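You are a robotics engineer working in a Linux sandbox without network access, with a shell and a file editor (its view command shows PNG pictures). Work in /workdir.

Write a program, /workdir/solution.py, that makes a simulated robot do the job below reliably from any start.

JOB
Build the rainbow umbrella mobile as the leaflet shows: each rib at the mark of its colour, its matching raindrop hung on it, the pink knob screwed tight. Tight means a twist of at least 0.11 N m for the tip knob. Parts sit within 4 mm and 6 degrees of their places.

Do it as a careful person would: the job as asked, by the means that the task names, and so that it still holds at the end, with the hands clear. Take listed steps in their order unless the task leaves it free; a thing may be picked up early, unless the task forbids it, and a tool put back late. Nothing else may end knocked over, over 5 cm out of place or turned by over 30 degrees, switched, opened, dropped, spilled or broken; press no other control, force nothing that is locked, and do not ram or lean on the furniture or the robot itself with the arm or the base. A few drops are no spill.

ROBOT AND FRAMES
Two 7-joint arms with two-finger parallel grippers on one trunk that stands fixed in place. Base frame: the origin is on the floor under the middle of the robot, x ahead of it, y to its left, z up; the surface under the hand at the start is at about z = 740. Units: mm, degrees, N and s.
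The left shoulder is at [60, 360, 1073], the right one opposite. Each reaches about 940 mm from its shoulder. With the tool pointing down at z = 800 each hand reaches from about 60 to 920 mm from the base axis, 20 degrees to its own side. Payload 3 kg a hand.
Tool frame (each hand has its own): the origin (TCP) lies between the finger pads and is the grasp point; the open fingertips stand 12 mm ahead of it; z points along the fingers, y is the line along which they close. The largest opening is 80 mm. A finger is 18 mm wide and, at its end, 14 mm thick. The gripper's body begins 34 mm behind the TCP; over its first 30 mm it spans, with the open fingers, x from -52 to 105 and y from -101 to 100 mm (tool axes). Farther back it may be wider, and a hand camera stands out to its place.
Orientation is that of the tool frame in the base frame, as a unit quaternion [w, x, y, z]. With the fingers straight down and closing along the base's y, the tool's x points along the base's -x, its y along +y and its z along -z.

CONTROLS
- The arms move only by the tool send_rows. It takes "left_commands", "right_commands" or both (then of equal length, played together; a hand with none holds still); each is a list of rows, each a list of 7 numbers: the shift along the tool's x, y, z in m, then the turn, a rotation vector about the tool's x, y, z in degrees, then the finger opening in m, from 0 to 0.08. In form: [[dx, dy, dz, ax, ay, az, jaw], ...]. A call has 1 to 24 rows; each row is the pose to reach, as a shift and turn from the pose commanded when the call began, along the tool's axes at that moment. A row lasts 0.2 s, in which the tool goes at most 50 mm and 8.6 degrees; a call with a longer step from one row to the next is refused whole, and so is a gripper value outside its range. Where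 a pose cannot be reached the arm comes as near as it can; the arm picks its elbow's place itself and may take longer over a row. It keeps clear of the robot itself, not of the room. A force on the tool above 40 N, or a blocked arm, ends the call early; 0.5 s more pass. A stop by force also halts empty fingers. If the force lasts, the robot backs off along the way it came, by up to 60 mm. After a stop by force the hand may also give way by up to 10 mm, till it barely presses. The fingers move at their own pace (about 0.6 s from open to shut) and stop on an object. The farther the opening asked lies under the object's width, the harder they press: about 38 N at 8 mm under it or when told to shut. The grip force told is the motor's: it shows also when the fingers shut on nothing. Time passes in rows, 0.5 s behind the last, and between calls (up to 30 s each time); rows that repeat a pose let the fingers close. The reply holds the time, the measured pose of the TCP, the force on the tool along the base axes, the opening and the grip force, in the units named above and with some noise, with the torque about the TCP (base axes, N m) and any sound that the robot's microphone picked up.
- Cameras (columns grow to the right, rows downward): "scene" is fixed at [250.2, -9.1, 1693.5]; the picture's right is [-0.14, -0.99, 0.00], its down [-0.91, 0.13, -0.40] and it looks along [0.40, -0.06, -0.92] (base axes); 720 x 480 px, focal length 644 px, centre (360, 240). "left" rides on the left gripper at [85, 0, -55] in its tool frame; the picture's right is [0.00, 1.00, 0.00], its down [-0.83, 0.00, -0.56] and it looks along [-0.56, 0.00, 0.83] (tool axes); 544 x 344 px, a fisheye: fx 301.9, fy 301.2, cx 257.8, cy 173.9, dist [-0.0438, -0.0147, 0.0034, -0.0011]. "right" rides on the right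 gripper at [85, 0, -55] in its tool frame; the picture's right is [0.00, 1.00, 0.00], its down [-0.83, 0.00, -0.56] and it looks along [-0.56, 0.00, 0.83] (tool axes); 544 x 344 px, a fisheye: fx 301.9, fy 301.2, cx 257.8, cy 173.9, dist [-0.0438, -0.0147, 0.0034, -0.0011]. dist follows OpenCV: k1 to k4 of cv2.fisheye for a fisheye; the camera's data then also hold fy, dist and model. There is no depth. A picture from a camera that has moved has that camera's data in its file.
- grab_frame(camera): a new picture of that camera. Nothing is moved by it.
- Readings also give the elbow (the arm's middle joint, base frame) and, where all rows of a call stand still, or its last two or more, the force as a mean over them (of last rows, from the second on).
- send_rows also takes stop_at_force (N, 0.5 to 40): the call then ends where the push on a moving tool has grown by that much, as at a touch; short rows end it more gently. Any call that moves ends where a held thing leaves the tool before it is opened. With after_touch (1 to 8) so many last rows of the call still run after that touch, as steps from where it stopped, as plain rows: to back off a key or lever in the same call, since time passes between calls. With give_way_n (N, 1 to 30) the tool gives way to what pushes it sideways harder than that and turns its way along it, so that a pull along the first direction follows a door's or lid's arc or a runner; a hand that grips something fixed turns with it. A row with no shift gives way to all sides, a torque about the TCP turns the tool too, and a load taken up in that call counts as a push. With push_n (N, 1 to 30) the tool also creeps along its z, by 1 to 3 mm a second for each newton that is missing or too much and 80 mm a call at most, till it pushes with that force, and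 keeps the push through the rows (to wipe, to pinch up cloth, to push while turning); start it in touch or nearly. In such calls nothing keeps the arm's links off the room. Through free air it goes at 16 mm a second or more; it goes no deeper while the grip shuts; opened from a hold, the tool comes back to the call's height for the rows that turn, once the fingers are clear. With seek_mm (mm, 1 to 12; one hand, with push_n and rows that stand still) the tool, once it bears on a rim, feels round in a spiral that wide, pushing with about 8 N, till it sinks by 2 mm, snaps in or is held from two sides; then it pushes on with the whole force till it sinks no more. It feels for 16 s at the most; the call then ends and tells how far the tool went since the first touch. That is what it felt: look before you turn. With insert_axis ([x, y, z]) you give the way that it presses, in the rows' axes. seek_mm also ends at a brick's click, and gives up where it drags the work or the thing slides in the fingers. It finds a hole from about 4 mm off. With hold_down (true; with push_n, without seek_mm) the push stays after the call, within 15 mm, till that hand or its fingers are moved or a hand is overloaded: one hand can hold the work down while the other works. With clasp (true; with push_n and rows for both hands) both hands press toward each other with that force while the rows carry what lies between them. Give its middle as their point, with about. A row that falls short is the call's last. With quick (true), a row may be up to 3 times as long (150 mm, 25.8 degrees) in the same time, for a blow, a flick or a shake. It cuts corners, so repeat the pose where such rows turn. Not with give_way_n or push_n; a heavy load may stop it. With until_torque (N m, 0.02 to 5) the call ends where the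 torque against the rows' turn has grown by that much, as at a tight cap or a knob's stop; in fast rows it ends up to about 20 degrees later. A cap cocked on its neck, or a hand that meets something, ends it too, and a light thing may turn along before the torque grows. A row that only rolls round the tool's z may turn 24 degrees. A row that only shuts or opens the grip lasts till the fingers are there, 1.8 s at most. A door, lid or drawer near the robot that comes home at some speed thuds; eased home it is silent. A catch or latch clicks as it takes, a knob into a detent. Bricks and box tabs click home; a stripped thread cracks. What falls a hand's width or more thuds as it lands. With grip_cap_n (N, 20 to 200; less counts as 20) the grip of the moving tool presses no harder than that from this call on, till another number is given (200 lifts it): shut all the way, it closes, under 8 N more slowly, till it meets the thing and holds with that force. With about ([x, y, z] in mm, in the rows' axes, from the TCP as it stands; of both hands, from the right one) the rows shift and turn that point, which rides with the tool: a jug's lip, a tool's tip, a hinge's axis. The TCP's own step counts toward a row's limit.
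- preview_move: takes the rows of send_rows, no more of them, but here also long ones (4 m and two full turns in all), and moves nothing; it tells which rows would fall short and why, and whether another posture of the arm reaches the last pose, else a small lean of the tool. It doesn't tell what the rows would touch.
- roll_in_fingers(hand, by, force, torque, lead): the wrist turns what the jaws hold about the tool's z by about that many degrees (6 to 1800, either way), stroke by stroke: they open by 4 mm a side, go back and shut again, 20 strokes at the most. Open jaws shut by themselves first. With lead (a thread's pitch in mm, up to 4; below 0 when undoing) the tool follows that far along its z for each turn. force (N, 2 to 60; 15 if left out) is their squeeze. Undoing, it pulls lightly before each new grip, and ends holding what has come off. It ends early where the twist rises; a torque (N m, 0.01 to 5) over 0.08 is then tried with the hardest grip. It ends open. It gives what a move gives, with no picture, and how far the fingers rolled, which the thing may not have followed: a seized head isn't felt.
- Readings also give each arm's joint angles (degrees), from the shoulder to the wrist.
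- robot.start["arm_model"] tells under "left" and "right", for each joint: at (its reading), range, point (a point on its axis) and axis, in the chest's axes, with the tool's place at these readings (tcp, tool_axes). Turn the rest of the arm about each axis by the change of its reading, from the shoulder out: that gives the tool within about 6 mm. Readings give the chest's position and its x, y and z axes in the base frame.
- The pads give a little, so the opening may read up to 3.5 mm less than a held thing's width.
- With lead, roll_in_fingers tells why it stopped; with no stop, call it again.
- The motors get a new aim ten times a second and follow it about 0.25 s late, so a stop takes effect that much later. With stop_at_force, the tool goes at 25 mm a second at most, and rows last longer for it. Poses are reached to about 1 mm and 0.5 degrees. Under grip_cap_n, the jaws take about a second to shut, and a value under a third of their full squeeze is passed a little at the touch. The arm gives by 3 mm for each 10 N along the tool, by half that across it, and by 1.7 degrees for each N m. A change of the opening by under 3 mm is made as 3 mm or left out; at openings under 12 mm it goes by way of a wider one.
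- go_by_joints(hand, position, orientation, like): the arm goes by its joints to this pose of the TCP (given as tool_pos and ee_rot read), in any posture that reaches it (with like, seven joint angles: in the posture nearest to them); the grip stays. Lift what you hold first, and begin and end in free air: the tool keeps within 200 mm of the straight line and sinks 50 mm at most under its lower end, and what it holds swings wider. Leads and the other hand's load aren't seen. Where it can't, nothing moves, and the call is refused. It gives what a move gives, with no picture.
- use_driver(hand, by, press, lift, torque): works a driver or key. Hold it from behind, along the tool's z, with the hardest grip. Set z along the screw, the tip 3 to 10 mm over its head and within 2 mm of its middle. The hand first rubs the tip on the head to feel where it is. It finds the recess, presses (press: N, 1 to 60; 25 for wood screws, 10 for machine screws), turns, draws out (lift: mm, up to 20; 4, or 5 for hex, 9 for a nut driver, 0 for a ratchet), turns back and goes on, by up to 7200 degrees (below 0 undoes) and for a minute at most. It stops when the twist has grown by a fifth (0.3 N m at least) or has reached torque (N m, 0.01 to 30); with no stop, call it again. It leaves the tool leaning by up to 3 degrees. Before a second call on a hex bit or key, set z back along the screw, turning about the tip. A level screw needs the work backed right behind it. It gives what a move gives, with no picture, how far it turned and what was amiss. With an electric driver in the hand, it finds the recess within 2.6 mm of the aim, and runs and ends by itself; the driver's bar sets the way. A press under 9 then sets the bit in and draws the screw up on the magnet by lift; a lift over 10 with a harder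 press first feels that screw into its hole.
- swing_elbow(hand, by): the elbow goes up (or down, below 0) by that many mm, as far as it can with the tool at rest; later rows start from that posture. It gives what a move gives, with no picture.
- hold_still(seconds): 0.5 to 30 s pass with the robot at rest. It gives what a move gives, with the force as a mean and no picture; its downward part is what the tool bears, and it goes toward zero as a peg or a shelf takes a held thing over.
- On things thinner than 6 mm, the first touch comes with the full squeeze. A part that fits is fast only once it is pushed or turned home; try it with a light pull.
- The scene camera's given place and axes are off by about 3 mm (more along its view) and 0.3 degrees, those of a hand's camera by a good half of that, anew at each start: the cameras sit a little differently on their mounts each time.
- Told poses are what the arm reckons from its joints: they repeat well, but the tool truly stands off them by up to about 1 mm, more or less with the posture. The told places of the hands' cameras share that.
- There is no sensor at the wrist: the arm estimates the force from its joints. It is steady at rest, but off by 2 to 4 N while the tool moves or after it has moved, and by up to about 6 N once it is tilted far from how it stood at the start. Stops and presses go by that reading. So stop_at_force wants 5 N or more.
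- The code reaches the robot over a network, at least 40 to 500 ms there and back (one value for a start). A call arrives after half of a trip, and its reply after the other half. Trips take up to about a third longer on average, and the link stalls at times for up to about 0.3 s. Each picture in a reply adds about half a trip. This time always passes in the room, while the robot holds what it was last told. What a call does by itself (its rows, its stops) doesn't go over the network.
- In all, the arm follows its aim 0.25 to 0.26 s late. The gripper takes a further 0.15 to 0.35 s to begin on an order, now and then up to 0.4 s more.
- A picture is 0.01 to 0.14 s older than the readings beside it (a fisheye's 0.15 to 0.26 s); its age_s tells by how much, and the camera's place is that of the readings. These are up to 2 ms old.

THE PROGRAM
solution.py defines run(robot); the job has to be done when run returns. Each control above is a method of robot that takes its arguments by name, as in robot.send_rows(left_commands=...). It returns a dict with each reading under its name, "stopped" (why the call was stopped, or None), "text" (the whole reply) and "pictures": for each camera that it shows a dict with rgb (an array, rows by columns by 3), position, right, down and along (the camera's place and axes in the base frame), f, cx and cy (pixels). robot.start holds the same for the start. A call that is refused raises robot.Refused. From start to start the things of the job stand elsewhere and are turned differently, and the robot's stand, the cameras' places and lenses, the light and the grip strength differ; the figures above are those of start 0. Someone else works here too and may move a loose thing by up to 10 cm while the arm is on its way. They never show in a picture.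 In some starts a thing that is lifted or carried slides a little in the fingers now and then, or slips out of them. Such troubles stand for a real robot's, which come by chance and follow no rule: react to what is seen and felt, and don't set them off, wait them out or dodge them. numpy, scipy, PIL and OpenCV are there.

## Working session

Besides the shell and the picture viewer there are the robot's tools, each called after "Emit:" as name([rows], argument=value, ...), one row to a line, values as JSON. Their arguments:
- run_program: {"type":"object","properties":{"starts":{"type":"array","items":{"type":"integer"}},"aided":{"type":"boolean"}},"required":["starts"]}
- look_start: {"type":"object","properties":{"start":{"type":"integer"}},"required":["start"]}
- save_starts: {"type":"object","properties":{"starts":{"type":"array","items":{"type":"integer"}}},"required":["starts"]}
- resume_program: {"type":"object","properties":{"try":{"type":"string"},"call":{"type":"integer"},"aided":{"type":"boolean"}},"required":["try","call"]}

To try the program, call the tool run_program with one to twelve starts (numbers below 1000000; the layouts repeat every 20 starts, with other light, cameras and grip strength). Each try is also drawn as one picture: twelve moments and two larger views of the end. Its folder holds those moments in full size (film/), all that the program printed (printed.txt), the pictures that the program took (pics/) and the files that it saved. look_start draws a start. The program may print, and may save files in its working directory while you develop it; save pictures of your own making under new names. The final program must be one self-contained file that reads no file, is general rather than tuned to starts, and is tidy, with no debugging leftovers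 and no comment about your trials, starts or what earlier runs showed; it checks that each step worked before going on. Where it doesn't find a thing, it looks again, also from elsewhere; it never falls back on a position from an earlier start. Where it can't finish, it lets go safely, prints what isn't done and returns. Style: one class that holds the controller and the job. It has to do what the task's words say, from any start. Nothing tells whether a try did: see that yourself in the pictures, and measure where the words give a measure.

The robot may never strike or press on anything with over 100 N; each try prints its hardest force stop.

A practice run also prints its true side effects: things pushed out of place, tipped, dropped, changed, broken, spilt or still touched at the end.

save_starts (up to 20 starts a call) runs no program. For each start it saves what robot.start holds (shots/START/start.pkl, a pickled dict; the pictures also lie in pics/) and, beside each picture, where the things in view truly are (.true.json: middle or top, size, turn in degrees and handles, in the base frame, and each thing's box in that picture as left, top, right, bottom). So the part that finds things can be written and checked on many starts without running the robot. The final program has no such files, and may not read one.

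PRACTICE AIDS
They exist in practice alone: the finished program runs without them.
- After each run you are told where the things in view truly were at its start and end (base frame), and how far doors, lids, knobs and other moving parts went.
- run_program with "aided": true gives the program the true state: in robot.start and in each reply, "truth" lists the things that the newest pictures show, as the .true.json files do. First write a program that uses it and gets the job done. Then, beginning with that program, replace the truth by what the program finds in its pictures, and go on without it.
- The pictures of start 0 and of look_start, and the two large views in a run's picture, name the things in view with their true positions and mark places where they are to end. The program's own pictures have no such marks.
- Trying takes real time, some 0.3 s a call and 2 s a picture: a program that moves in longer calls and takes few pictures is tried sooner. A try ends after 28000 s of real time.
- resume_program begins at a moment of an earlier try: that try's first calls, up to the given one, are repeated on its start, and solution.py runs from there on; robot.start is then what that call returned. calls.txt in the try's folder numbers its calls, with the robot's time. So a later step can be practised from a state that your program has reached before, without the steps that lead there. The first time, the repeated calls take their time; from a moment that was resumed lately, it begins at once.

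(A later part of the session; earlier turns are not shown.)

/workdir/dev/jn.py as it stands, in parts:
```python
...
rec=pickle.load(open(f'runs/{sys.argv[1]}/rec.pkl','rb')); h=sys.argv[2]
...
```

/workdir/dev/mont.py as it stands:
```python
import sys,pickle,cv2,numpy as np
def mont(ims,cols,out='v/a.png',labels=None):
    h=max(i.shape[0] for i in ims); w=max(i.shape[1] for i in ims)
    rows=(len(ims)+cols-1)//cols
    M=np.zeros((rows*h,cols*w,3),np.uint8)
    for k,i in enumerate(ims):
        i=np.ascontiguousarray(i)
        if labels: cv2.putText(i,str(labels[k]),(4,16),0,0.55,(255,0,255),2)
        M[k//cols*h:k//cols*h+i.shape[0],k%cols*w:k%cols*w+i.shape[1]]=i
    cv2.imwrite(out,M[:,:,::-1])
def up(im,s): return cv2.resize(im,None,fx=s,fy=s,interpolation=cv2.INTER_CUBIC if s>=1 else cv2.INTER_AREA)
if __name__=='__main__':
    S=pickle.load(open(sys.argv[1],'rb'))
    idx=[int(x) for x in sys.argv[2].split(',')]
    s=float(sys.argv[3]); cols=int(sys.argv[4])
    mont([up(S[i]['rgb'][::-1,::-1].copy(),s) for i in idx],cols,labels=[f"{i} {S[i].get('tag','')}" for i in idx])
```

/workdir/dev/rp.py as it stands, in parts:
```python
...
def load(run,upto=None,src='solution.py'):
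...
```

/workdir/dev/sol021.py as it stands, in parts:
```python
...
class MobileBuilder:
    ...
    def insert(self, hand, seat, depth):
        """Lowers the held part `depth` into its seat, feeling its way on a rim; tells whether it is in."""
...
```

```bash
cd /workdir; L(){ awk "/$2/,/$3/" runs/$1/log.txt | grep -v "^   fit" | cut -c1-${4:-210}; }; L 021_start0 "DROP yellow raindrop" "DROP green" | head -120
```

```text
DROP yellow raindrop [ 487.  -186.3  990.3  -64.4   -0.1    1.5]
#350 send r 2  p [ 486.4 -187.5 1025.2] F [-0.1 -0.2  0.2] M 0.15 w 11.9 t 895.9 
     text: heard: thud
#351 send r 2  p [ 486.4 -187.5 1025.2] F [-0.1 -0.3  0.1] M 0.15 w 0.0 t 897.6 
PRINT yellow raindrop: the yellow raindrop has slipped out
#352 send r 11  p [ 471.1 -174.   993. ] F [-0.5 -1.  -0.2] M 0.22 w 79.9 t 900.6 
#353 send r 11  p [ 457.3 -161.1  964.4] F [ 0.7 -0.8  0.5] M 0.08 w 79.9 t 903.7 
#354 go_b r 0 {'hand': 'right', 'position': [457.3, -161.1, 964.4], 'orientation': [0.002, 0.353, 0.936, -0.003], 'like': [26.783497044527333, -8.8, 0.0, 145.6, 0.0, 43.0, 65.4]} p [ 457.7 -161.5  964.1] F [-1.
#355 picture right
#356 send r 12  p [ 455.3 -211.1  965.1] F [-0.5  0.5 -0.9] M 0.17 w 79.9 t 908.9 
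#357 picture right
#358 send r 12  p [ 506.3 -221.1  965.6] F [-1.2  0.7 -0.4] M 0.17 w 79.9 t 912.6 
#359 go_b r 0 {'hand': 'right', 'position': [506.3, -221.1, 965.6], 'orientation': [0.0, 0.861, -0.508, 0.0], 'like': [17.28748074398679, -5.1, 0.0, 141.4, 0.0, 43.4, -100.1]} p [ 506.3 -221.1  965.6] F [-0.8  
#360 picture right
#361 send r 12  p [ 524.4 -173.1  965.3] F [ 0.1 -1.   0.5] M 0.12 w 79.9 t 918.0 
#362 picture right
FOUND yellow raindrop [416.7 -11.8 752.3 106.2 -77.7 179.9]
#363 send r 20  p [398.4  51.6 955.3] F [ 0.8 -1.  -0.2] M 0.02 w 18.2 t 925.2 
#364 send r 19 {'stop_at_force': 8.0} p [399.   52.2 864.9] F [-1.3 -0.2  1.2] M 0.3 w 18.2 t 929.9 
#365 send r 19 {'stop_at_force': 8.0} p [398.8  52.2 779.5] F [1.5 0.  1.4] M -0.02 w 18.2 t 934.6 
#366 picture right
#367 send r 13 {'stop_at_force': 8.0} p [407.5  24.8 754.4] F [ 0.  -1.5  0.4] M 0.16 w 18.2 t 938.2 STOP stopped in row 11 (right hand): the force on the tool changed by as much as was asked; the
PRINT yellow raindrop: the fingers met something at the yellow raindrop
#368 send r 2  p [407.4  24.8 754.4] F [-0.1 -0.9 -0.3] M 0.15 w 26.2 t 939.6 
#369 send r 6  p [401.6  46.7 775. ] F [ 1.1 -2.2 -1.3] M 0.17 w 26.2 t 941.7 
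#370 send r 18  p [402.2  46.8 954.9] F [ 1.6 -0.6 -0.1] M -0.03 w 26.2 t 946.2 
#371 send r 12  p [390.1  21.9 960.4] F [-0.7  0.9 -0.3] M 0.26 w 79.9 t 949.5 
#372 send r 11  p [379.7   0.6 965.2] F [-0.5 -0.8 -1. ] M 0.23 w 79.9 t 952.6 
#373 picture right
#374 send r 12  p [399.2 -46.8 965.5] F [-1.2  0.1 -0.9] M -0.01 w 79.9 t 956.3 
#375 picture right
#376 send r 12  p [449.4 -37.1 964.3] F [-0.3 -1.1  0. ] M 0.08 w 79.9 t 960.1 
#377 picture right
#378 send r 12  p [448.4  14.6 965.2] F [-1.1 -1.8 -1.4] M 0.25 w 79.9 t 963.9 
#379 picture right
FOUND yellow raindrop [417.5 -12.2 751.5 -74.8  76.2 179.7]
#380 send r 12  p [421.7  35.8 960. ] F [ 0.2 -1.7  0. ] M 0.21 w 18.2 t 969.6 
#381 send r 11  p [398.6  52.4 954.9] F [ 1.8 -1.4  0.4] M -0.11 w 18.2 t 972.6 
#382 send r 19 {'stop_at_force': 8.0} p [399.5  52.2 863.6] F [-0.1  0.8  0. ] M 0.2 w 18.2 t 977.3 
#383 send r 19 {'stop_at_force': 8.0} p [400.2  52.3 776.8] F [-0.1 -0.6  0.6] M 0.14 w 18.2 t 982.0 
#384 picture right
#385 send r 12 {'stop_at_force': 8.0} p [408.3  25.6 754.4] F [ 0.8 -1.2 -0.3] M 0.06 w 18.2 t 985.4 STOP stopped in row 10 (right hand): the force on the tool changed by as much as was asked; the
PRINT yellow raindrop: the fingers met something at the yellow raindrop
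#386 send r 2  p [407.9  25.5 754.4] F [ 1.1 -2.2  2.5] M 0.03 w 26.2 t 986.8 
#387 send r 6  p [401.5  47.5 773.1] F [ 0.6 -1.1 -0.6] M 0.05 w 26.2 t 988.8 
#388 send r 18  p [401.1  48.1 955. ] F [-0.4 -0.5 -0.3] M 0.17 w 26.2 t 993.4 
#389 send r 12  p [390.4  23.6 959.9] F [-0.2 -1.4 -0.4] M 0.01 w 79.9 t 996.6 
#390 send r 12  p [380.3   1.2 965.4] F [-0.9 -0.3 -1.3] M 0.07 w 79.9 t 999.8 
#391 picture right
#392 send r 12  p [399.8 -46.9 964.8] F [-0.7 -0.1 -1.8] M 0.19 w 79.9 t 1003.6 
#393 picture right
#394 send r 12  p [449.4 -36.7 965.2] F [-1.7 -0.8 -0.5] M 0.15 w 79.9 t 1007.3 
#395 picture right
#396 send r 12  p [447.5  14.6 965. ] F [-1.3 -0.1  0.4] M 0.18 w 79.9 t 1011.1 
#397 picture right
FOUND yellow raindrop [417.6 -12.3 751.4 -74.7  75.9 179.8]
#398 send r 12  p [421.6  35.5 959.4] F [ 1.3 -1.9  0.8] M 0.18 w 18.2 t 1016.8 
#399 send r 11  p [399.5  52.1 954.8] F [-1.2 -1.8  0.6] M 0.25 w 18.2 t 1019.9 
#400 send r 19 {'stop_at_force': 8.0} p [400.1  52.3 863.1] F [ 0.1 -1.7  1.9] M 0.1 w 18.2 t 1024.6 
#401 send r 19 {'stop_at_force': 8.0} p [400.   52.3 776.1] F [0.5 0.  0.6] M 0.22 w 18.2 t 1029.5 
#402 picture right
#403 send r 12 {'stop_at_force': 8.0} p [407.5  27.7 754.1] F [ 0.6 -0.7  1.6] M 0.17 w 18.3 t 1032.8 STOP stopped in row 10 (right hand): the force on the tool changed by as much as was asked; the
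PRINT yellow raindrop: the fingers met something at the yellow raindrop
#404 send r 2  p [407.4  27.7 754.1] F [ 0.4 -1.   1.2] M 0.16 w 26.3 t 1034.5 
#405 send r 6  p [400.7  49.4 774.1] F [ 0.5 -1.3 -0.7] M 0.17 w 26.3 t 1036.6 
#406 send r 18  p [400.2  48.8 955.1] F [ 0.5 -1.9 -0.3] M 0.06 w 26.3 t 1041.1 
#407 send r 12  p [389.6  24.3 960.2] F [-1.1  0.   0.8] M 0.16 w 79.7 t 1044.5 
#408 send r 12  p [379.6   1.3 964.4] F [-1.3  0.5 -1.1] M 0.07 w 79.7 t 1047.7 
#409 picture right
#410 send r 12  p [398.7 -47.  965.2] F [ 0.1 -1.  -1.4] M 0.18 w 79.7 t 1051.5 
#411 go_b r 0 {'hand': 'right', 'position': [398.7, -47.0, 965.2], 'orientation': [0.002, -0.51, 0.86, -0.001], 'like': [42.81467205991702, -6.2, 0.0, 142.7, 0.0, 42.9, -16.2]} p [398.3 -46.8 965.3] F [-0.2 -1.
#412 picture right
#413 send r 12  p [449.7 -36.9 965.1] F [-1.6 -1.1 -0.5] M -0.02 w 79.7 t 1056.8 
#414 picture right
#415 send r 12  p [447.9  14.2 965.3] F [ 0.6 -0.3  0. ] M -0.01 w 79.7 t 1060.6 
#416 picture right
FOUND yellow raindrop [417.6 -12.1 751.4 -74.9  76.  179.7]
#417 send r 15  p [ 459.5 -185.6 1025.9] F [ 0.5 -0.7 -0.1] M 0.26 w 79.7 t 1067.3 
#418 send r 14  p [ 469.  -357.9 1078.5] F [-1.4 -0.5 -0.3] M 0.17 w 79.7 t 1070.9 
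#419 send l 18  p [ 400.1   52.4 1000.1] F [-0.9  0.7 -0.1] M -0.04 w 18.6 t 1075.4 
#420 go_b l 0 {'hand': 'left', 'position': [400.1, 52.4, 1000.1], 'orientation': [0.33, 0.551, 0.723, -0.254], 'like': [27.286610901828567, -38.4, 0.0, 164.9, 0.0, -7.8, -52.9]} p [ 399.8   52.6 1000.2] F [ 0.7
#421 send l 16 {'stop_at_force': 8.0} p [400.3  52.3 923.3] F [-0.6  1.6  1.8] M -0.05 w 18.6 t 1081.1 
#422 send l 16 {'stop_at_force': 8.0} p [400.2  52.1 843.3] F [ 0.  -0.5  1.6] M -0.01 w 18.6 t 1085.2 
#423 send l 15 {'stop_at_force': 8.0} p [399.4  52.2 814. ] F [-0.1 -0.4  2.1] M -0.12 w 18.6 t 1087.4 
PRINT yellow raindrop: the left hand did not get where it should
#424 send l 2  p [399.4  52.3 814. ] F [-0.7 -0.9  1.7] M -0.07 w 26.6 t 1088.9 
#425 send l 6  p [393.7  74.5 833.9] F [-0.1 -0.8  0.4] M -0.03 w 26.6 t 1090.9 
#426 send l 16  p [393.8  73.9 999.6] F [ 0.4 -0.2  0.4] M -0.26 w 26.6 t 1095.0 
#427 go_b l 0 {'hand': 'left', 'position': [393.8, 73.9, 999.6], 'orientation': [0.328, 0.553, 0.722, -0.254], 'like': [24.355570799544285, -40.7, 0.0, 167.5, 0.0, -5.4, -60.5]} p [393.9  73.4 999.5] F [ 0.8  0
#428 send l 18  p [396.5  63.3 976.5] F [-1.4  1.2  0.9] M 0.03 w 17.6 t 1102.0 
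#429 send l 18  p [400.1  53.2 955.1] F [1.6 0.7 0.2] M -0.1 w 17.6 t 1107.7 
#430 go_b l 0 {'hand': 'left', 'position': [400.1, 53.2, 955.1], 'orientation': [0.251, 0.723, -0.553, 0.33], 'like': [27.313056562900186, -43.8, 0.0, 145.1, 0.0, -3.2, -126.6]} p [400.5  53.6 954.5] F [-0.6 -0
#431 send l 19 {'stop_at_force': 8.0} p [400.5  52.3 864.6] F [-0.1  0.  -0.6] M -0.2 w 17.6 t 1119.0 
#432 send l 19 {'stop_at_force': 8.0} p [400.1  52.4 860.2] F [-0.5 -0.6  0. ] M 0.06 w 17.6 t 1120.2 
PRINT yellow raindrop: the left hand did not get where it should
#433 send l 2  p [401.3  52.3 860.5] F [-0.6 -0.1 -0.9] M -0.07 w 25.6 t 1122.4 
#434 send l 6  p [395.6  74.1 879.7] F [ 0.2 -0.3 -0.3] M -0.29 w 25.6 t 1124.5 
#435 send l 9  p [395.9  74.6 955.5] F [-0.2  0.  -1.3] M -0.19 w 25.6 t 1127.1 
#436 go_b l 0 {'hand': 'left', 'position': [395.9, 74.6, 955.5], 'orientation': [0.254, 0.722, -0.555, 0.326], 'like': [24.080747883771554, 28.3, 0.0, 157.7, 0.0, -18.8, -173.5]} p [395.9  74.3 955.6] F [-0.7 -
#437 send l 20  p [389.8 107.7 977.4] F [-0.6  0.9  0.7] M -0.08 w 25.6 t 1131.0 
PRINT yellow raindrop: the left hand did not get where it should
#438 go_b l 0 {'hand': 'left', 'position': [389.8, 107.7, 977.4], 'orientation': [0.138, 0.866, -0.344, 0.335], 'like': [33.99612929210808, 15.3, 0.0, 173.8, 0.0, -21.1, -176.9]} p [389.6 107.3 977.9] F [ 0.4 -
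#439 send l 18  p [ 363.9  231.  1057.1] F [ 1.1 -0.6 -0.1] M -0.23 w 25.6 t 1141.4 
#440 send l 17  p [ 340.4  341.3 1127.9] F [ 0.1 -0.9  0.3] M -0.12 w 25.6 t 1145.7 
#441 go_b l 0 {'hand': 'left', 'position': [340.4, 341.3, 1127.9], 'orientation': [0.0, 0.001, 1.0, -0.003], 'like': [3.559019694695226, -56.7, 0.0, 153.2, 0.0, 82.1, -15.9]} p [ 340.5  341.1 1128. ] F [-0.3  0
#442 send r 21  p [ 468.7 -359.1 1078.4] F [-1.5  0.1 -1.7] M 0.27 w 17.9 t 1149.9 STOP stopped in row 1 (right hand): the arm was blocked (forearm on something outside); the com
     text: the right forearm leant on something, up to 46 N
PRINT yellow raindrop: the right hand did not get where it should
===== hang_raindrop green raindrop
#443 go_b r 0 {'hand': 'right', 'position': [468.7, -359.1, 1078.4], 'orientation': [-0.003, 0.003, 1.0, -0.003], 'like': [0.3013418248342452, -26.7, 0.0, 142.4, 0.0, 63.2, 10.5]} p [ 468.3 -359.2 1077.9] F [ 0
#444 send r 14  p [ 568.4 -225.   960.2] F [-0.9 -0.6  0.3] M 0.11 w 17.9 t 1155.3 
#445 send r 5  p [ 568.3 -224.6  871.3] F [-0.9 -0.5  1.1] M 0.03 w 17.9 t 1157.2 
#446 picture right
#447 send r 13 {'stop_at_force': 8.0} p [ 568.7 -223.   821.3] F [-1.3  0.8  0.1] M 0.17 w 17.9 t 1161.1 
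#448 send r 2  p [ 568.7 -223.1  821.4] F [-1.3  0.6  0.5] M 0.15 w 3.9 t 1162.7 
#449 send r 4  p [ 568.7 -223.2  846.1] F [0.5 1.  0.6] M 0.07 w 3.9 t 1164.3 
TOOK green raindrop right [  0.1   0.   35.4  -0.   -0.  180. ] use 0 w 3.9
#450 send r 7  p [ 568.1 -222.4 1025.1] F [-1.2 -0.7 -0.2] M 0.14 w 3.9 t 1166.6 
#451 send r 12  p [ 580.4 -180.  1025.3] F [-1.3 -0.4  0.3] M 0.18 w 3.9 t 1169.9 
#452 send r 3  p [ 581.7 -180.3 1025.6] F [-0.3  0.  -0.8] M 0.16 w 3.9 t 1171.3 
```

```bash
cd /workdir; cat dev/jn.py; python3 dev/jn.py 021_start0 right 414 445; python3 dev/rp.py pics 021_start0 366,373,375,377,379,384 3 1; ls runs/021_start0/film; grep -n "442" runs/021_start0/calls.txt | cut -c1-300
```

```text
import pickle,numpy as np,sys
np.set_printoptions(suppress=True,precision=0,linewidth=220)
rec=pickle.load(open(f'runs/{sys.argv[1]}/rec.pkl','rb')); h=sys.argv[2]
for i in range(int(sys.argv[3]),min(len(rec),int(sys.argv[4])+1)):
    n,k,r=rec[i]
    if h+'_commands' in k or k.get('hand')==h: print(i,n[:5],np.array(r[h+'_tool_pos']),np.array(r[h+'_elbow']),np.array(r[h+'_joint angles']),np.array(k.get('like',[])),r['clock'],(r['text'].split('\n')[-1][:80] if n=='go_by_joints' else ''))
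415 send_ [448.  14. 965.] [ 144. -279. 1378.] [  44.    6.    0.  128.   -0.   46. -177.] [] 1060.6 
417 send_ [ 460. -186. 1026.] [  56. -368. 1399.] [ 27. -16.  -4. 143.  -1.  53. -78.] [] 1067.3 
418 send_ [ 469. -358. 1078.] [   5. -368. 1395.] [  4. -24.  -3. 143.  -1.  62.   2.] [] 1070.9 
442 send_ [ 469. -359. 1078.] [   8. -423. 1389.] [ 26. -27. -24. 142. -12.  63.  10.] [] 1149.9 
443 go_by [ 468. -359. 1078.] [   5. -364. 1395.] [  2. -24.  -2. 143.  -1.  62.   1.] [  0. -27.   0. 142.   0.  63.  10.] 1151.7 stops so far: 2, the hardest at 40 N
444 send_ [ 568. -225.  960.] [ 165. -332. 1381.] [ 15.   5.  -0. 130.   0.  45. -75.] [] 1155.3 
445 send_ [ 568. -225.  871.] [ 216. -318. 1357.] [ 15.  15.  -0. 132.  -0.  32. -75.] [] 1157.2 
00_0s.png
01_43s.png
02_93s.png
03_137s.png
04_195s.png
05_272s.png
06_441s.png
07_637s.png
08_834s.png
09_982s.png
10_1212s.png
11_1374s.png
442:442 1149.9 s send_rows
```

View /workdir/v/a.png

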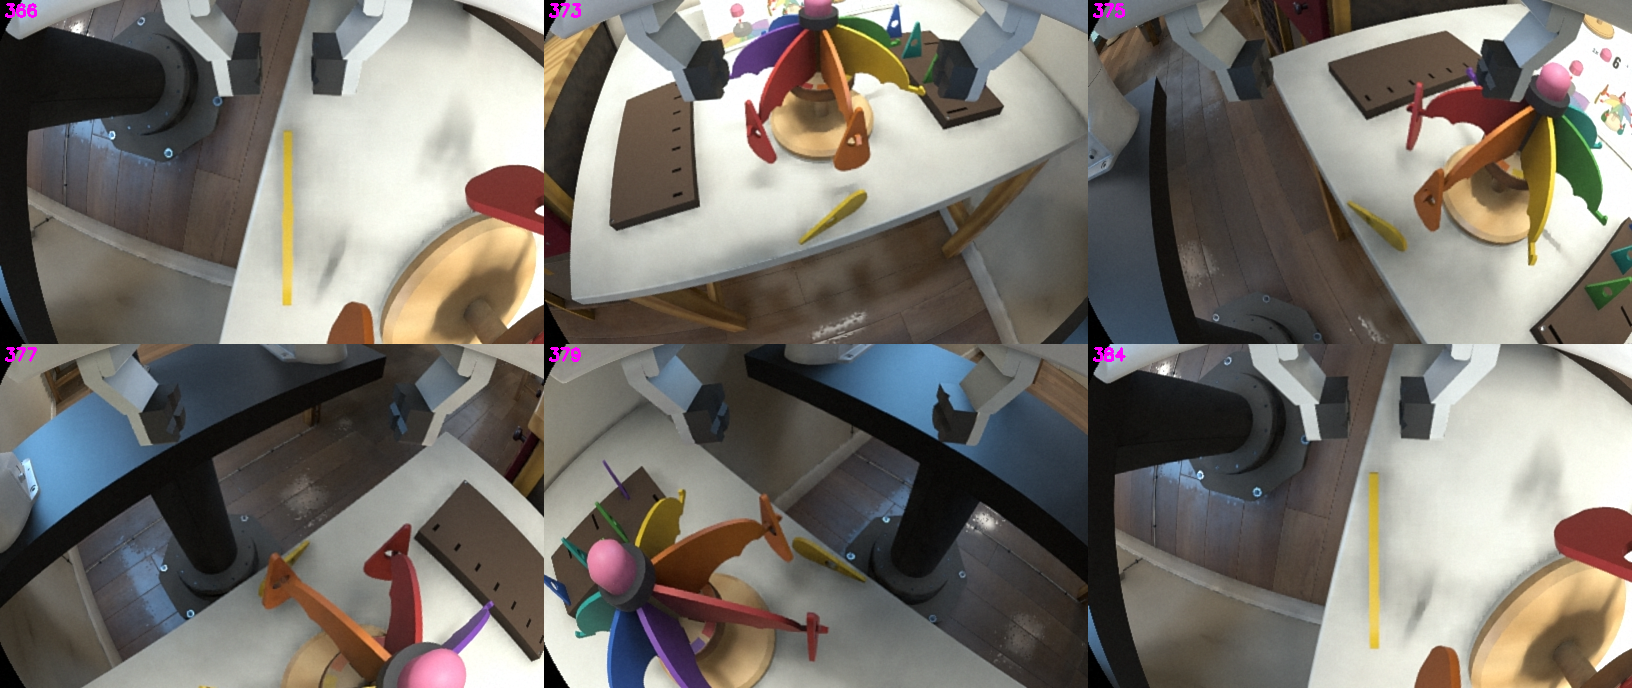

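```bash
cd /workdir; L(){ awk "/$2/,/$3/" runs/$1/log.txt | grep -v "^   fit" | sed "s/{'hand.*like': \[[^]]*\]}//" | cut -c1-${4:-170}; }; L 021_start0 "FOUND green" "=====" | head -70
```

```text
FOUND green raindrop [ 582.9 -199.5  763.1  178.3    0.3  -61.5]
#465 send r 6  p [553.2 -50.4 965. ] F [ 0.1 -2.2  0.5] M 0.1 w 38.9 t 1200.0 
#466 go_b r 0  p [553.4 -50.9 964.8] F [-1.4 -1.3  0.4] M 0.09 w 38.9 t 1201.4 
#467 picture right
#468 send r 13 {'stop_at_force': 8.0} p [555.1 -47.5 914.5] F [-0.9 -0.2 -0.2] M 0.08 w 38.9 t 1205.6 
#469 send r 2  p [555.1 -46.9 914.5] F [-2.3  2.4 -0.1] M 0.13 w 24.5 t 1207.3 
TOOK stand right [   0.1    0.2   86.4 -105.    -0.1  180. ] use 0 w 24.5
#470 send r 4  p [555.4 -47.6 917.8] F [-1.8 -1.  -8.8] M 0.1 w 24.5 t 1208.9 
#471 send r 12 {'stop_at_force': 10.0} p [533.1   5.  923.3] F [ -0.2  -1.9 -10.3] M 0.04 w 24.5 t 1212.2 
#472 send r 11 {'stop_at_force': 10.0} p [514.   47.3 925.3] F [-0.5 -4.  -8.7] M 0.15 w 24.5 t 1215.2 
#473 send r 5  p [514.4  47.8 917.1] F [ 0.2 -2.6 -8.3] M 0.04 w 24.5 t 1217.0 
#474 send r 2  p [513.8  48.  917.7] F [-0.2 -2.2  0.6] M 0.04 w 48.4 t 1218.7 
#475 send r 7  p [514.1  47.7 977.6] F [ 0.8 -0.7 -2.8] M 0.15 w 48.4 t 1220.9 
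#476 picture right
PRINT green raindrop: the stand was in the way of the green raindrop
#477 send r 17  p [535.8 -68.9 970.9] F [-1.5  0.  -0.7] M -0.05 w 79.5 t 1226.0 
#478 send r 16  p [ 555.  -170.5  965. ] F [-0.4  0.  -0.2] M 0.11 w 79.5 t 1230.1 
#479 go_b r 0  p [ 554.9 -170.8  965.3] F [-0.9  0.   0.1] M 0.18 w 79.5 t 1231.8 
#480 picture right
#481 send r 12  p [ 549.8 -221.7  964.7] F [-0.6  0.1 -0.7] M 0.07 w 79.5 t 1235.5 
#482 picture right
#483 send r 12  p [ 599.6 -235.9  964.9] F [-1.  -0.7  0.8] M 0.01 w 79.5 t 1239.3 
#484 picture right
#485 send r 12  p [ 621.3 -189.4  964.8] F [-1.6 -0.8  0.5] M 0.12 w 79.5 t 1243.0 
#486 picture right
FOUND green raindrop [ 582.5 -199.7  763.    -1.6   -0.6   61.8]
#487 send r 20  p [ 601.6 -167.4  963.4] F [ 0.1 -1.8  0.6] M 0.28 w 49.6 t 1250.3 
#488 send r 19  p [ 583.3 -147.3  961.7] F [-0.7 -1.8 -0.2] M 0.14 w 49.6 t 1254.9 
#489 send r 17 {'stop_at_force': 8.0} p [ 583.7 -147.5  880. ] F [-2.1 -1.8  0.9] M 0.2 w 49.6 t 1259.2 
#490 send r 17 {'stop_at_force': 8.0} p [ 584.3 -147.5  803.5] F [-0.7 -2.7  0.2] M 0.23 w 49.6 t 1263.5 
#491 picture right
#492 send r 11 {'stop_at_force': 8.0} p [ 583.3 -166.1  764.1] F [ 0.4 -1.5  0.3] M 0.16 w 49.6 t 1267.1 
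#493 send r 10 {'stop_at_force': 7.0} p [ 582.8 -170.3  757. ] F [ 0.9 -1.5  0.9] M 0.14 w 49.6 t 1270.1 STOP stopped in row 10 (right hand): the force on the tool change
#494 send r 2  p [ 582.8 -170.3  757.1] F [ 1.2 -1.1  0.1] M 0.16 w 34.9 t 1271.7 
#495 send r 4  p [ 583.1 -158.6  778.6] F [-0.7 -1.7 -0.8] M 0.16 w 34.9 t 1273.3 
TOOK green raindrop right [  0.   10.6 -27.  180.   78.  -90. ] use 1 w 34.9
#496 send r 7  p [ 582.9 -158.9  964.8] F [ 0.3 -1.1 -0.8] M -0.03 w 34.9 t 1275.5 
#497 go_b r 0  p [ 582.7 -160.   965.1] F [-0.6 -0.8 -0.7] M -0.01 w 34.9 t 1277.5 
#498 send r 13  p [ 565.   -94.7 1003.8] F [-0.1 -2.3 -0.8] M 0.42 w 34.9 t 1281.2 
#499 send r 13  p [ 556.1  -62.1 1022.6] F [-2.3 -2.8 -1.2] M 0.21 w 34.9 t 1286.0 STOP stopped in row 8 (right hand): the arm was blocked (forearm on something outside);
     text: the right forearm leant on something, up to 67 N | hardest press of base, trunk or arm so far: 33 N
PRINT green raindrop: the right hand did not get where it should
#500 go_b r 0  p [ 556.   -62.  1022.6] F [-2.2 -2.9 -1.2] M 0.22 w 34.9 t 1287.0 
     text: hardest press of base, trunk or arm so far: 33 N
#501 send r 8  p [ 554.7  -47.2 1025.3] F [-1.4 -1.3 -1.1] M 0.33 w 34.9 t 1289.0 STOP stopped in row 2 (right hand): the arm was blocked (forearm on something outside); 
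     text: the right forearm leant on something, up to 24 N | hardest press of base, trunk or arm so far: 33 N
PRINT green raindrop: the right hand did not get where it should
#502 go_b r 0  p [ 554.5  -47.3 1025.1] F [ 0.9 -0.7 -0.4] M 0.36 w 34.9 t 1292.4 
     text: hardest press of base, trunk or arm so far: 33 N
#503 send r 7  p [ 549.5  -37.2 1039.9] F [-1.9 -0.8 -1.5] M 0.36 w 34.9 t 1294.7 
     text: hardest press of base, trunk or arm so far: 33 N
#504 go_b r 0  p [ 549.5  -37.2 1039.4] F [-3.  -1.5 -1.4] M 0.11 w 34.9 t 1296.4 
     text: hardest press of base, trunk or arm so far: 33 N
#505 send l 15  p [ 448.4  189.5 1119.7] F [-1.   0.8  0.8] M 0.02 w 25.6 t 1300.3 
     text: hardest press of base, trunk or arm so far: 33 N
#506 send l 15  p [ 548.8   48.7 1112.3] F [-0.1  1.3  0.9] M -0.23 w 25.6 t 1304.1 
     text: hardest press of base, trunk or arm so far: 33 N
#507 go_b l 0  p [ 548.6   48.6 1112.4] F [0.4 1.7 1.3] M -0.05 w 25.6 t 1306.0 
     text: hardest press of base, trunk or arm so far: 33 N
#508 picture left
#509 send l 13 {'stop_at_force': 8.0} p [ 550.1   13.6 1076.2] F [0.7 0.4 2.3] M 0.05 w 25.6 t 1310.1 
     text: hardest press of base, trunk or arm so far: 33 N
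#510 send l 2  p [ 550.1   13.7 1076.2] F [0.7 0.4 2.1] M 0.06 w 3.9 t 1311.8 
     text: hardest press of base, trunk or arm so far: 33 N
#511 send r 2  p [ 549.6  -37.2 1039.4] F [-1.  -2.6 -0.3] M 0.26 w 48.9 t 1313.5 
     text: hardest press of base, trunk or arm so far: 33 N
#512 send r 7  p [ 549.4  -79.1 1082.7] F [-1.8 -0.3 -1.9] M 0.09 w 48.9 t 1315.7 
     text: hardest press of base, trunk or arm so far: 33 N
#513 go_b r 0  p [ 549.4  -79.2 1083.2] F [-1.2 -1.8 -0.1] M 0.42 w 48.9 t 1319.2 
     text: hardest press of base, trunk or arm so far: 33 N
```

```bash
cd /workdir; L(){ awk "/$2/,/$3/" runs/$1/log.txt | grep -v "^   fit" | sed "s/{'hand.*like': \[[^]]*\]}//" | cut -c1-${4:-170}; }; L 021_start11 "FOUND purple" "=====" | head -60; python3 dev/rp.py pics 021_start11 $(awk '/DROP purple/,/not between/' runs/021_start11/log.txt | grep picture | sed 's/#\([0-9]*\).*/\1/' | tail -6 | paste -sd,) 3 1
```

```text
FOUND purple rib [ 593.9   87.9  746.5 -175.3    2.7   71.4]
#195 send l 12  p [ 338.5  339.1 1129.8] F [-0.3 -1.5 -0.6] M -0.06 w 80.0 t 398.8 
#196 go_b l 0  p [ 338.3  339.3 1129.9] F [-0.7 -0.4  0.5] M -0.02 w 80.0 t 400.2 
#197 send r 10  p [549.3 -37.6 960. ] F [ 0.8 -1.6 -0.1] M 0.05 w 18.9 t 402.9 
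#198 send r 3  p [550.2 -39.2 951.1] F [-0.5  0.  -0.4] M 0.07 w 18.9 t 404.3 
#199 picture right
#200 send r 13 {'stop_at_force': 8.0} p [549.7 -38.4 900.1] F [ 1.8 -1.7 -0.4] M 0.14 w 18.9 t 408.2 
#201 send r 2  p [549.7 -38.3 900.2] F [ 1.7 -1.3 -0.8] M 0.16 w 5.3 t 409.7 
TOOK stand right [  -0.2   -0.6   71.8 -104.5   -0.3 -180. ] use 0 w 5.3
#202 send r 4  p [549.8 -38.3 904.3] F [ -0.3  -1.5 -10.1] M 0.09 w 5.3 t 411.3 
#203 send r 21 {'stop_at_force': 10.0} p [469.1 -87.3 909. ] F [ 2.6 -0.9 -8.3] M 0.11 w 5.3 t 416.2 
#204 send r 5  p [469.3 -87.5 901.7] F [ 1.4 -0.8 -8.3] M 0.11 w 5.3 t 418.0 
#205 send r 2  p [468.7 -87.3 901.8] F [-0.1 -0.9 -0.8] M 0.01 w 29.4 t 419.6 
#206 send r 7  p [469.1 -87.3 961.8] F [ 0.2 -0.9 -0.3] M 0.03 w 29.4 t 421.7 
#207 picture right
PRINT purple rib: the stand was in the way of the purple rib
#208 send r 9  p [ 469.5 -358.4 1079.9] F [ 0.  -1.9 -0.7] M -0.12 w 29.4 t 424.8 
#209 send l 14  p [ 495.8  194.3 1040.9] F [-0.1 -0.6 -0.4] M 0.03 w 80.0 t 428.3 
#210 send l 13  p [630.3  71.6 965.5] F [-0.1  1.1  1.2] M 0.07 w 80.0 t 431.7 
#211 go_b l 0  p [630.   71.9 965.5] F [-0.4  0.7 -0.4] M -0.01 w 80.0 t 433.2 
#212 picture left
#213 send l 12  p [616.4 120.6 964.7] F [ 0.7 -1.9 -0.9] M 0.08 w 80.0 t 436.8 
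#214 picture left
#215 send l 12  p [565.6 116.1 965.5] F [ 0.4  0.3 -0.7] M -0.03 w 80.0 t 440.3 
#216 go_b l 0  p [565.4 116.  965.2] F [ 1.  -0.9  0.4] M 0.07 w 80.0 t 441.7 
#217 picture left
#218 send l 12  p [562.2  64.4 965.1] F [-1.6  0.1 -0.7] M 0.06 w 80.0 t 445.3 
#219 picture left
FOUND purple rib [ 594.    87.7  746.9 -175.4    2.1   69.7]
#220 send l 11  p [ 339.   340.1 1130.6] F [ 0.2 -1.5  0.3] M 0.09 w 80.0 t 450.9 
#221 go_b l 0  p [ 339.2  340.1 1130.8] F [ 0.4 -0.4  0.3] M 0.09 w 80.0 t 452.2 
#222 send r 17  p [595.7  53.9 958.6] F [ 1.6 -1.  -1.8] M 0.09 w 26.4 t 456.3 
#223 send r 17 {'stop_at_force': 8.0} p [595.1  54.3 876.5] F [ 1.1  0.5 -0.3] M 0.1 w 26.4 t 460.5 
#224 send r 17 {'stop_at_force': 8.0} p [594.6  54.8 799.1] F [ 0.9  0.3 -1.8] M 0.09 w 26.4 t 464.6 
#225 picture right
#226 send r 11 {'stop_at_force': 8.0} p [595.7  67.8 757.9] F [ 1.7 -1.  -1.5] M 0.19 w 26.4 t 468.0 
#227 send r 10 {'stop_at_force': 7.0} p [595.4  69.5 755.1] F [-0.1 -0.5 -1.4] M 0.07 w 26.4 t 470.1 STOP stopped in row 7 (right hand): the force on the tool changed by 
#228 send r 2  p [595.5  69.4 755.3] F [ 0.  -0.3 -0.9] M 0.13 w 0.0 t 471.7 
PRINT purple rib: the purple rib is not between the fingers
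#229 send r 2  p [595.5  69.4 755.4] F [ 0.  -0.6 -1.2] M 0.06 w 8.1 t 473.3 
#230 send r 6  p [594.9  59.  783.3] F [ 0.  -0.8 -2.1] M 0.06 w 8.1 t 475.2 
#231 send r 17  p [595.5  59.  959. ] F [-0.1 -1.6 -1.2] M 0.06 w 8.1 t 479.4 
#232 send r 16  p [ 471.1 -357.8 1079.7] F [ 1.2 -0.7 -2. ] M 0.03 w 8.1 t 483.4 
#233 send l 14  p [ 496.7  194.4 1040.8] F [-1.  -1.1 -0.4] M 0.15 w 80.0 t 486.9 
#234 send l 13  p [631.3  69.5 964.3] F [-1.4 -0.5 -0.1] M 0.02 w 80.0 t 490.3 
#235 go_b l 0  p [631.   69.5 964.1] F [ 0.2 -0.1  0.6] M 0.03 w 80.0 t 491.8 
#236 picture left
#237 send l 12  p [617.6 118.  965. ] F [-1.  -0.9  0.5] M -0.01 w 80.0 t 495.4 
#238 picture left
#239 send l 12  p [565.8 113.1 965.3] F [ 0.5 -1.9  0.2] M 0.02 w 80.0 t 498.9 
#240 go_b l 0  p [565.8 113.4 965.2] F [ 0.8 -0.4  0.1] M 0.0 w 80.0 t 500.3 
#241 picture left
#242 send l 12  p [562.2  62.  965.1] F [-0.1  0.1 -0.7] M -0.04 w 80.0 t 503.9 
#243 picture left
FOUND purple rib [ 594.5   88.4  746.9 -173.9    2.7   69.7]
#244 send l 11  p [ 339.4  339.3 1130.8] F [ 0.2 -1.7  0.1] M 0.07 w 80.0 t 509.5 
#245 go_b l 0  p [ 339.3  338.9 1131.2] F [ 0.5 -1.1  0.1] M 0.06 w 80.0 t 510.8 
#246 send r 16  p [595.9  55.1 959.7] F [-0.1  0.3 -0.4] M -0.01 w 26.0 t 514.8 
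#247 send r 18 {'stop_at_force': 8.0} p [596.4  54.4 874.6] F [ 1.1 -0.4 -1.2] M 0.17 w 26.0 t 519.1 
#248 send r 17 {'stop_at_force': 8.0} p [595.9  54.9 799.2] F [ 1.2 -0.8 -0.2] M 0.17 w 26.0 t 523.2 
```

View /workdir/v/a.png

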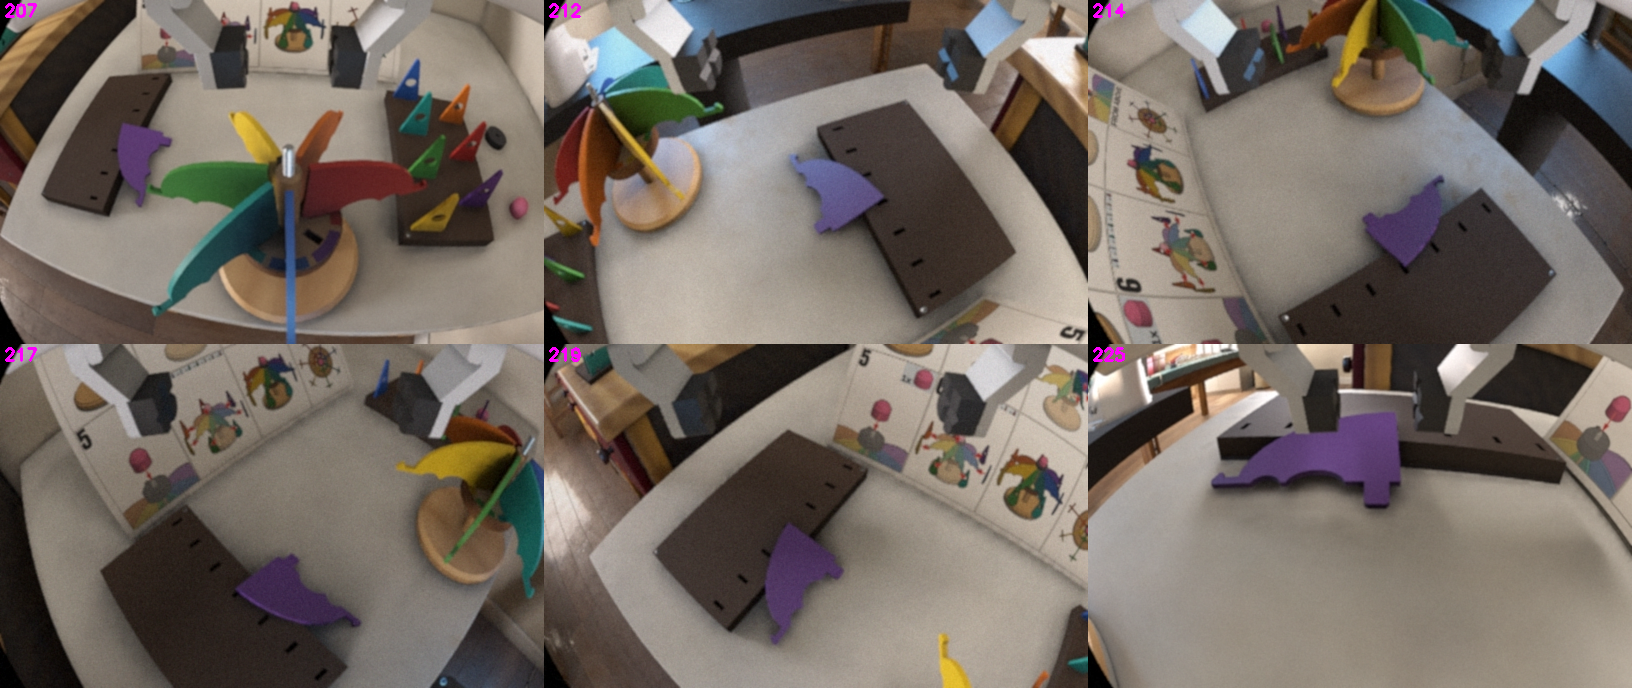

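```bash
cd /workdir; python3 dev/jn.py 021_start0 right 486 513; python3 dev/jn.py 021_start1 right 385 422;  L(){ awk "/$2/,/$3/" runs/$1/log.txt | grep -v "^   fit" | sed "s/{'hand.*like': \[[^]]*\]}//" | cut -c1-${4:-170}; }; grep -h "leant" runs/*/log.txt | cut -c1-100 | sort | uniq -c; grep -l leant runs/*/log.txt; python3 -c "
import pickle,pprint
r=pickle.load(open('runs/021_start0/rec.pkl','rb'))[0][2]; pprint.pprint(r['arm_model']['right'],width=200,compact=True)"
```

```text
487 send_ [ 602. -167.  963.] [ 177. -321. 1376.] [ 17.   8.   2. 131.  11.  28. -40.] [] 1250.3 
488 send_ [ 583. -147.  962.] [ 203. -256. 1348.] [ 43.  18. -15. 111. -21.  67. 119.] [] 1254.9 
489 send_ [ 584. -148.  880.] [ 220. -216. 1319.] [ 51.  27. -24. 113. -16.  56. 119.] [] 1259.2 
490 send_ [ 584. -148.  804.] [ 227. -160. 1270.] [ 60.  40. -34. 112.  -4.  48. 113.] [] 1263.5 
492 send_ [ 583. -166.  764.] [ 222. -129. 1237.] [ 66.  48. -40. 114.   8.  43. 106.] [] 1267.1 
493 send_ [ 583. -170.  757.] [ 224. -127. 1233.] [ 66.  49. -40. 114.   8.  41. 106.] [] 1270.1 
494 send_ [ 583. -170.  757.] [ 224. -127. 1233.] [ 66.  49. -40. 114.   8.  41. 106.] [] 1271.7 
495 send_ [ 583. -159.  779.] [ 216. -130. 1244.] [ 67.  47. -41. 114.   7.  44. 107.] [] 1273.3 
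496 send_ [ 583. -159.  965.] [ 164. -195. 1335.] [ 78.  26. -54. 114.  -6.  63. 108.] [] 1275.5 
497 go_by [ 583. -160.  965.] [ 194. -253. 1351.] [ 49.  18. -22. 113. -20.  65. 118.] [ 30.  26.   0. 114.   0.  63. 108.] 1277.5 stops so far: 2, the hardest at 40 N
498 send_ [ 565.  -95. 1004.] [ 140. -320. 1387.] [ 46.   1. -21. 137. -61.  14.  67.] [] 1281.2 
499 send_ [ 556.  -62. 1023.] [ 203. -436. 1357.] [-58.  24.  82. 139. -45.   2.  -4.] [] 1286.0 
500 go_by [ 556.  -62. 1023.] [ 203. -436. 1357.] [-58.  24.  82. 139. -45.   2.  -4.] [ 25.  24.   0. 139.   0.   2.  -4.] 1287.0 stops so far: 3, the hardest at 40 N
501 send_ [ 555.  -47. 1025.] [ 210. -435. 1353.] [-56.  25.  81. 138. -45.   4.  -5.] [] 1289.0 
502 go_by [ 554.  -47. 1025.] [ 147. -329. 1386.] [-42.   5.  80. 136.  57.   7. -85.] [ 27.  25.   0. 138.   0.   4.  -5.] 1292.4 stops so far: 4, the hardest at 40 N
503 send_ [ 550.  -37. 1040.] [ 178. -377. 1377.] [ -51.   13.   80.  128.   47.   37. -111.] [] 1294.7 
504 go_by [ 550.  -37. 1039.] [ 160. -338. 1383.] [ -30.    6.   57.  127.   56.   43. -117.] [  20.   13.    0.  128.    0.   37. -111.] 1296.4 stops so far: 4, the hardest at 40 N
511 send_ [ 550.  -37. 1039.] [ 160. -338. 1383.] [ -30.    6.   57.  127.   56.   43. -117.] [] 1313.5 
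512 send_ [ 549.  -79. 1083.] [ 117. -319. 1392.] [ -34.   -5.   53.  127.   59.   56. -118.] [] 1315.7 
513 go_by [ 549.  -79. 1083.] [ 124. -343. 1393.] [  45.   -3.  -24.  127.   55.   52. -115.] [  15.   -5.    0.  127.    0.   56. -118.] 1319.2 stops so far: 4, the hardest at 40 N
385 send_ [ 518. -167.  760.] [ 199. -141. 1272.] [ 69.  40. -38. 126.   6.  36. 106.] [] 930.7 
386 send_ [ 518. -156.  782.] [ 190. -147. 1284.] [ 71.  38. -40. 126.   4.  39. 106.] [] 932.3 
387 send_ [ 518. -156.  964.] [ 140. -252. 1371.] [ 84.  13. -54. 125. -13.  61. 112.] [] 934.5 
388 go_by [ 519. -156.  964.] [ 160. -284. 1375.] [ 50.   8. -20. 124. -21.  63. 118.] [ 32.  13.   0. 125.   0.  61. 112.] 936.5 chest axes: [[1.0, 0.0, 0.0], [0.0, 1.0, 0.0], [0.0, 0.0, 1.0]]
389 send_ [ 535.  -93. 1005.] [ 123. -335. 1393.] [ 46.  -3. -20. 141. -62.  15.  56.] [] 940.0 
390 send_ [ 548.  -42. 1037.] [ 209. -449. 1350.] [121. -29. -89. 134.  19.  21. -99.] [] 943.6 
391 go_by [ 549.  -42. 1040.] [ 207. -449. 1351.] [120. -29. -89. 134.  19.  22. -98.] [ 20. -29.   0. 134.   0.  21. -99.] 944.8 stopped (right hand): the arm was blocked; the commanded pose is now the measure
392 send_ [ 547.  -37. 1040.] [ 211. -450. 1348.] [ 121.  -30.  -90.  133.   19.   23. -100.] [] 946.0 
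393 go_by [ 546.  -36. 1042.] [ 210. -450. 1349.] [ 121.  -29.  -89.  133.   19.   23. -100.] [  21.  -30.    0.  133.    0.   23. -100.] 947.1 stopped (right hand): the arm was blocked (forearm on something outside); the co
394 send_ [ 546.  -36. 1041.] [ 208. -441. 1353.] [ 122.  -28.  -90.  132.   22.   25. -103.] [] 949.0 
395 go_by [ 547.  -36. 1042.] [ 145. -325. 1386.] [ -15.    2.   42.  128.   60.   41. -127.] [  21.  -28.    0.  132.    0.   25. -103.] 953.9 stops so far: 5
396 send_ [ 549.  -37. 1040.] [ 156. -329. 1384.] [ -15.    4.   42.  126.   58.   45. -130.] [] 955.3 
397 go_by [ 548.  -37. 1040.] [ 159. -337. 1383.] [ -30.    5.   56.  127.   56.   44. -128.] [  20.    4.    0.  126.    0.   45. -130.] 956.7 stops so far: 5
402 send_ [ 549.  -37. 1040.] [ 160. -338. 1383.] [ -29.    6.   56.  126.   56.   44. -129.] [] 966.5 
403 send_ [ 549.  -80. 1083.] [ 117. -320. 1392.] [ -33.   -4.   52.  127.   59.   56. -130.] [] 968.7 
404 go_by [ 548.  -80. 1083.] [ 127. -350. 1393.] [  62.   -4.  -41.  128.   54.   52. -127.] [  15.   -4.    0.  127.    0.   56. -130.] 972.4 stops so far: 5
405 send_ [ 471. -358. 1080.] [   5. -373. 1395.] [  6. -24.  -5. 142.  -2.  62.   2.] [] 977.3 
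408 send_ [ 534.  -82. 1096.] [ 109. -351. 1396.] [ 42.  -6. -18. 128.  38.  51. -90.] [] 985.6 
409 go_by [ 534.  -82. 1096.] [ 108. -352. 1396.] [ 42.  -6. -18. 128.  38.  51. -90.] [ 19.  -6.   0. 128.   0.  51. -90.] 986.6 stops so far: 5
411 go_by [ 534.  -82. 1096.] [ 108. -352. 1396.] [ 42.  -6. -18. 128.  38.  51. -90.] [ 19.  -6.   0. 128.   0.  51. -90.] 988.0 stops so far: 5
412 send_ [ 470. -358. 1080.] [   3. -375. 1394.] [  7. -25.  -6. 143.  -3.  62.   2.] [] 992.4 
      1      text: the right forearm leant on something, up to 18 N
      1      text: the right forearm leant on something, up to 23 N
      1      text: the right forearm leant on something, up to 24 N | hardest press of base, trunk or arm so
      1      text: the right forearm leant on something, up to 25 N
      1      text: the right forearm leant on something, up to 29 N | stops so far: 1
      1      text: the right forearm leant on something, up to 34 N
      1      text: the right forearm leant on something, up to 41 N | hardest press of base, trunk or arm so
      1      text: the right forearm leant on something, up to 43 N
      1      text: the right forearm leant on something, up to 46 N
      1      text: the right forearm leant on something, up to 47 N
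      1      text: the right forearm leant on something, up to 48 N | hardest press of base, trunk or arm so
      1      text: the right forearm leant on something, up to 50 N | hardest press of base, trunk or arm so
      1      text: the right forearm leant on something, up to 58 N
      1      text: the right forearm leant on something, up to 65 N | hardest press of base, trunk or arm so
      1      text: the right forearm leant on something, up to 67 N | hardest press of base, trunk or arm so
runs/012_start116/log.txt
runs/015_start201/log.txt
runs/016_start310/log.txt
runs/016_start318/log.txt
runs/016_start319/log.txt
runs/019_start3/log.txt
runs/021_start0/log.txt
runs/021_start1/log.txt
{'at': [5.57, -28.62, 6.68, 144.93, 3.32, 63.68, 9.8],
 'axis': [[0.0, 0.0, 1.0], [-0.0971, 0.9953, 0.0], [-0.4767, -0.0465, 0.8778], [-0.1981, 0.9786, -0.0557], [0.8822, 0.1533, -0.4451], [-0.1731, 0.9849, -0.0039], [-0.0012, -0.0042, -1.0]],
 'point': [[60.0, -360.0, 0.0], [60.0, -360.0, 0.0], [-90.6, -374.7, 277.4], [-20.0, -358.2, 316.6], [354.0, -288.0, 219.4], [354.0, -288.0, 219.4], [440.6, -273.2, 112.3]],
 'range': [[-164.0, 164.0], [-99.0, 99.0], [-164.0, 164.0], [6.0, 174.0], [-164.0, 164.0], [-33.0, 179.0], [-209.0, 119.0]],
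 'slides': [False, False, False, False, False, False, False],
 'tcp': [440.5, -273.6, 12.3],
 'tool_axes': [[-1.0, -0.0028, 0.0012], [-0.0028, 1.0, -0.0042], [-0.0012, -0.0042, -1.0]]}
```

View /workdir/runs/021_start0/film/10_1212s.png

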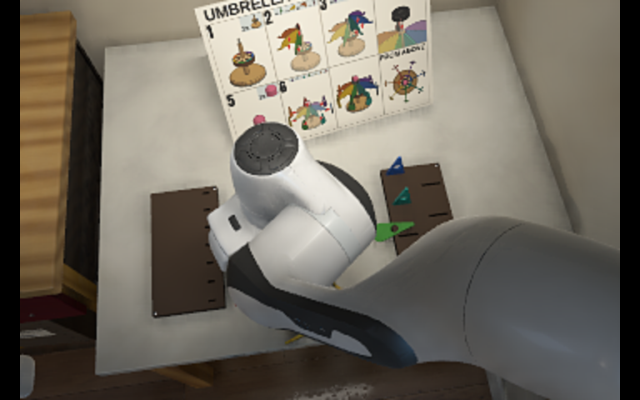

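```bash
cd /workdir; P(){ awk "/$2/,/$3/" runs/$1/log.txt | grep picture | sed 's/#\([0-9]*\).*/\1/' | head -$4 | paste -sd,; }; python3 - <<EOF
import sys,pickle; sys.path.insert(0,'dev')
from mont import *
ims=[];lab=[]
for run,ids in (('021_start7',[$(P 021_start7 "DROP yellow" FOUND 4)][1:]),('021_start3',[$(P 021_start3 "DROP ring" FOUND 4)][1:]),('021_start5',[$(P 021_start5 "in the way of the knob" "not between" 5)][2:])):
    rec=pickle.load(open(f'runs/{run}/rec.pkl','rb'))
    for i in ids: ims.append(rec[i][2]['pictures'][rec[i][1]['camera']]['rgb'][::-1,::-1].copy()); lab.append(f'{run[-2:]} {i}')
mont(ims,3,labels=lab)
EOF
L(){ awk "/$2/,/$3/" runs/$1/log.txt | sed "s/{'hand.*like': \[[^]]*\]}//" | cut -c1-${4:-170}; }; L 021_start5 "in the way of the knob" "not between" | tail -14
```

```text
   fit138 knob 7 x1 v4 d [-3.    0.22 -0.05  0.    0.    0.  ] share 0.54 n 152 at [ 567.  -127.8  739.9    0.     0.     0. ]
   fit139 knob 7 x1 v4 d [ -8.66 -12.27  -0.04   0.     0.     0.  ] share 0.32 n 38 at [529.3 371.7 740.    0.    0.    0. ]
   fit140 knob 7 x1 v4 d [-0.17  8.24  0.02 -0.   -0.   -0.  ] share 0.33 n 32 at [527.8 358.2 740.   -0.   -0.   -0. ]
   fit141 knob 7 x1 v4 d [0. 0. 0. 0. 0. 0.] share 0.00 n 0 at [650. 100. 740.  -0.   0.   0.]
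FOUND knob [ 567.  -127.8  740.     0.     0.     0. ]
#283 send r 14  p [ 530.9 -243.6 1026.8] F [ 0.3 -0.3  0.7] M 0.06 w 79.8 t 549.5 
#284 send r 13  p [ 470.  -356.2 1080.4] F [ 0.9 -0.1  0. ] M 0.07 w 79.8 t 552.9 
#285 send l 15  p [ 568.7 -126.1  959.5] F [-0.6 -0.8  0.4] M -0.12 w 39.3 t 556.6 
#286 send l 6  p [ 566.6 -127.7  806. ] F [-0.8 -0.3 -0.6] M -0.09 w 39.3 t 558.6 
#287 picture left
   fit142 knob 7 x1 v1 d [-0.22 -0.52 -0.02 -0.    0.   -0.  ] share 0.64 n 49 at [ 566.8 -128.3  740.    -0.     0.    -0. ]
#288 send l 13 {'stop_at_force': 8.0} p [ 566.9 -128.5  755.9] F [-1.5 -1.   1.2] M -0.04 w 39.3 t 562.2 
#289 send l 2  p [ 566.9 -128.5  755.8] F [-1.5 -0.9  1.2] M -0.04 w 28.3 t 563.7 
PRINT knob: the knob is not between the fingers
```

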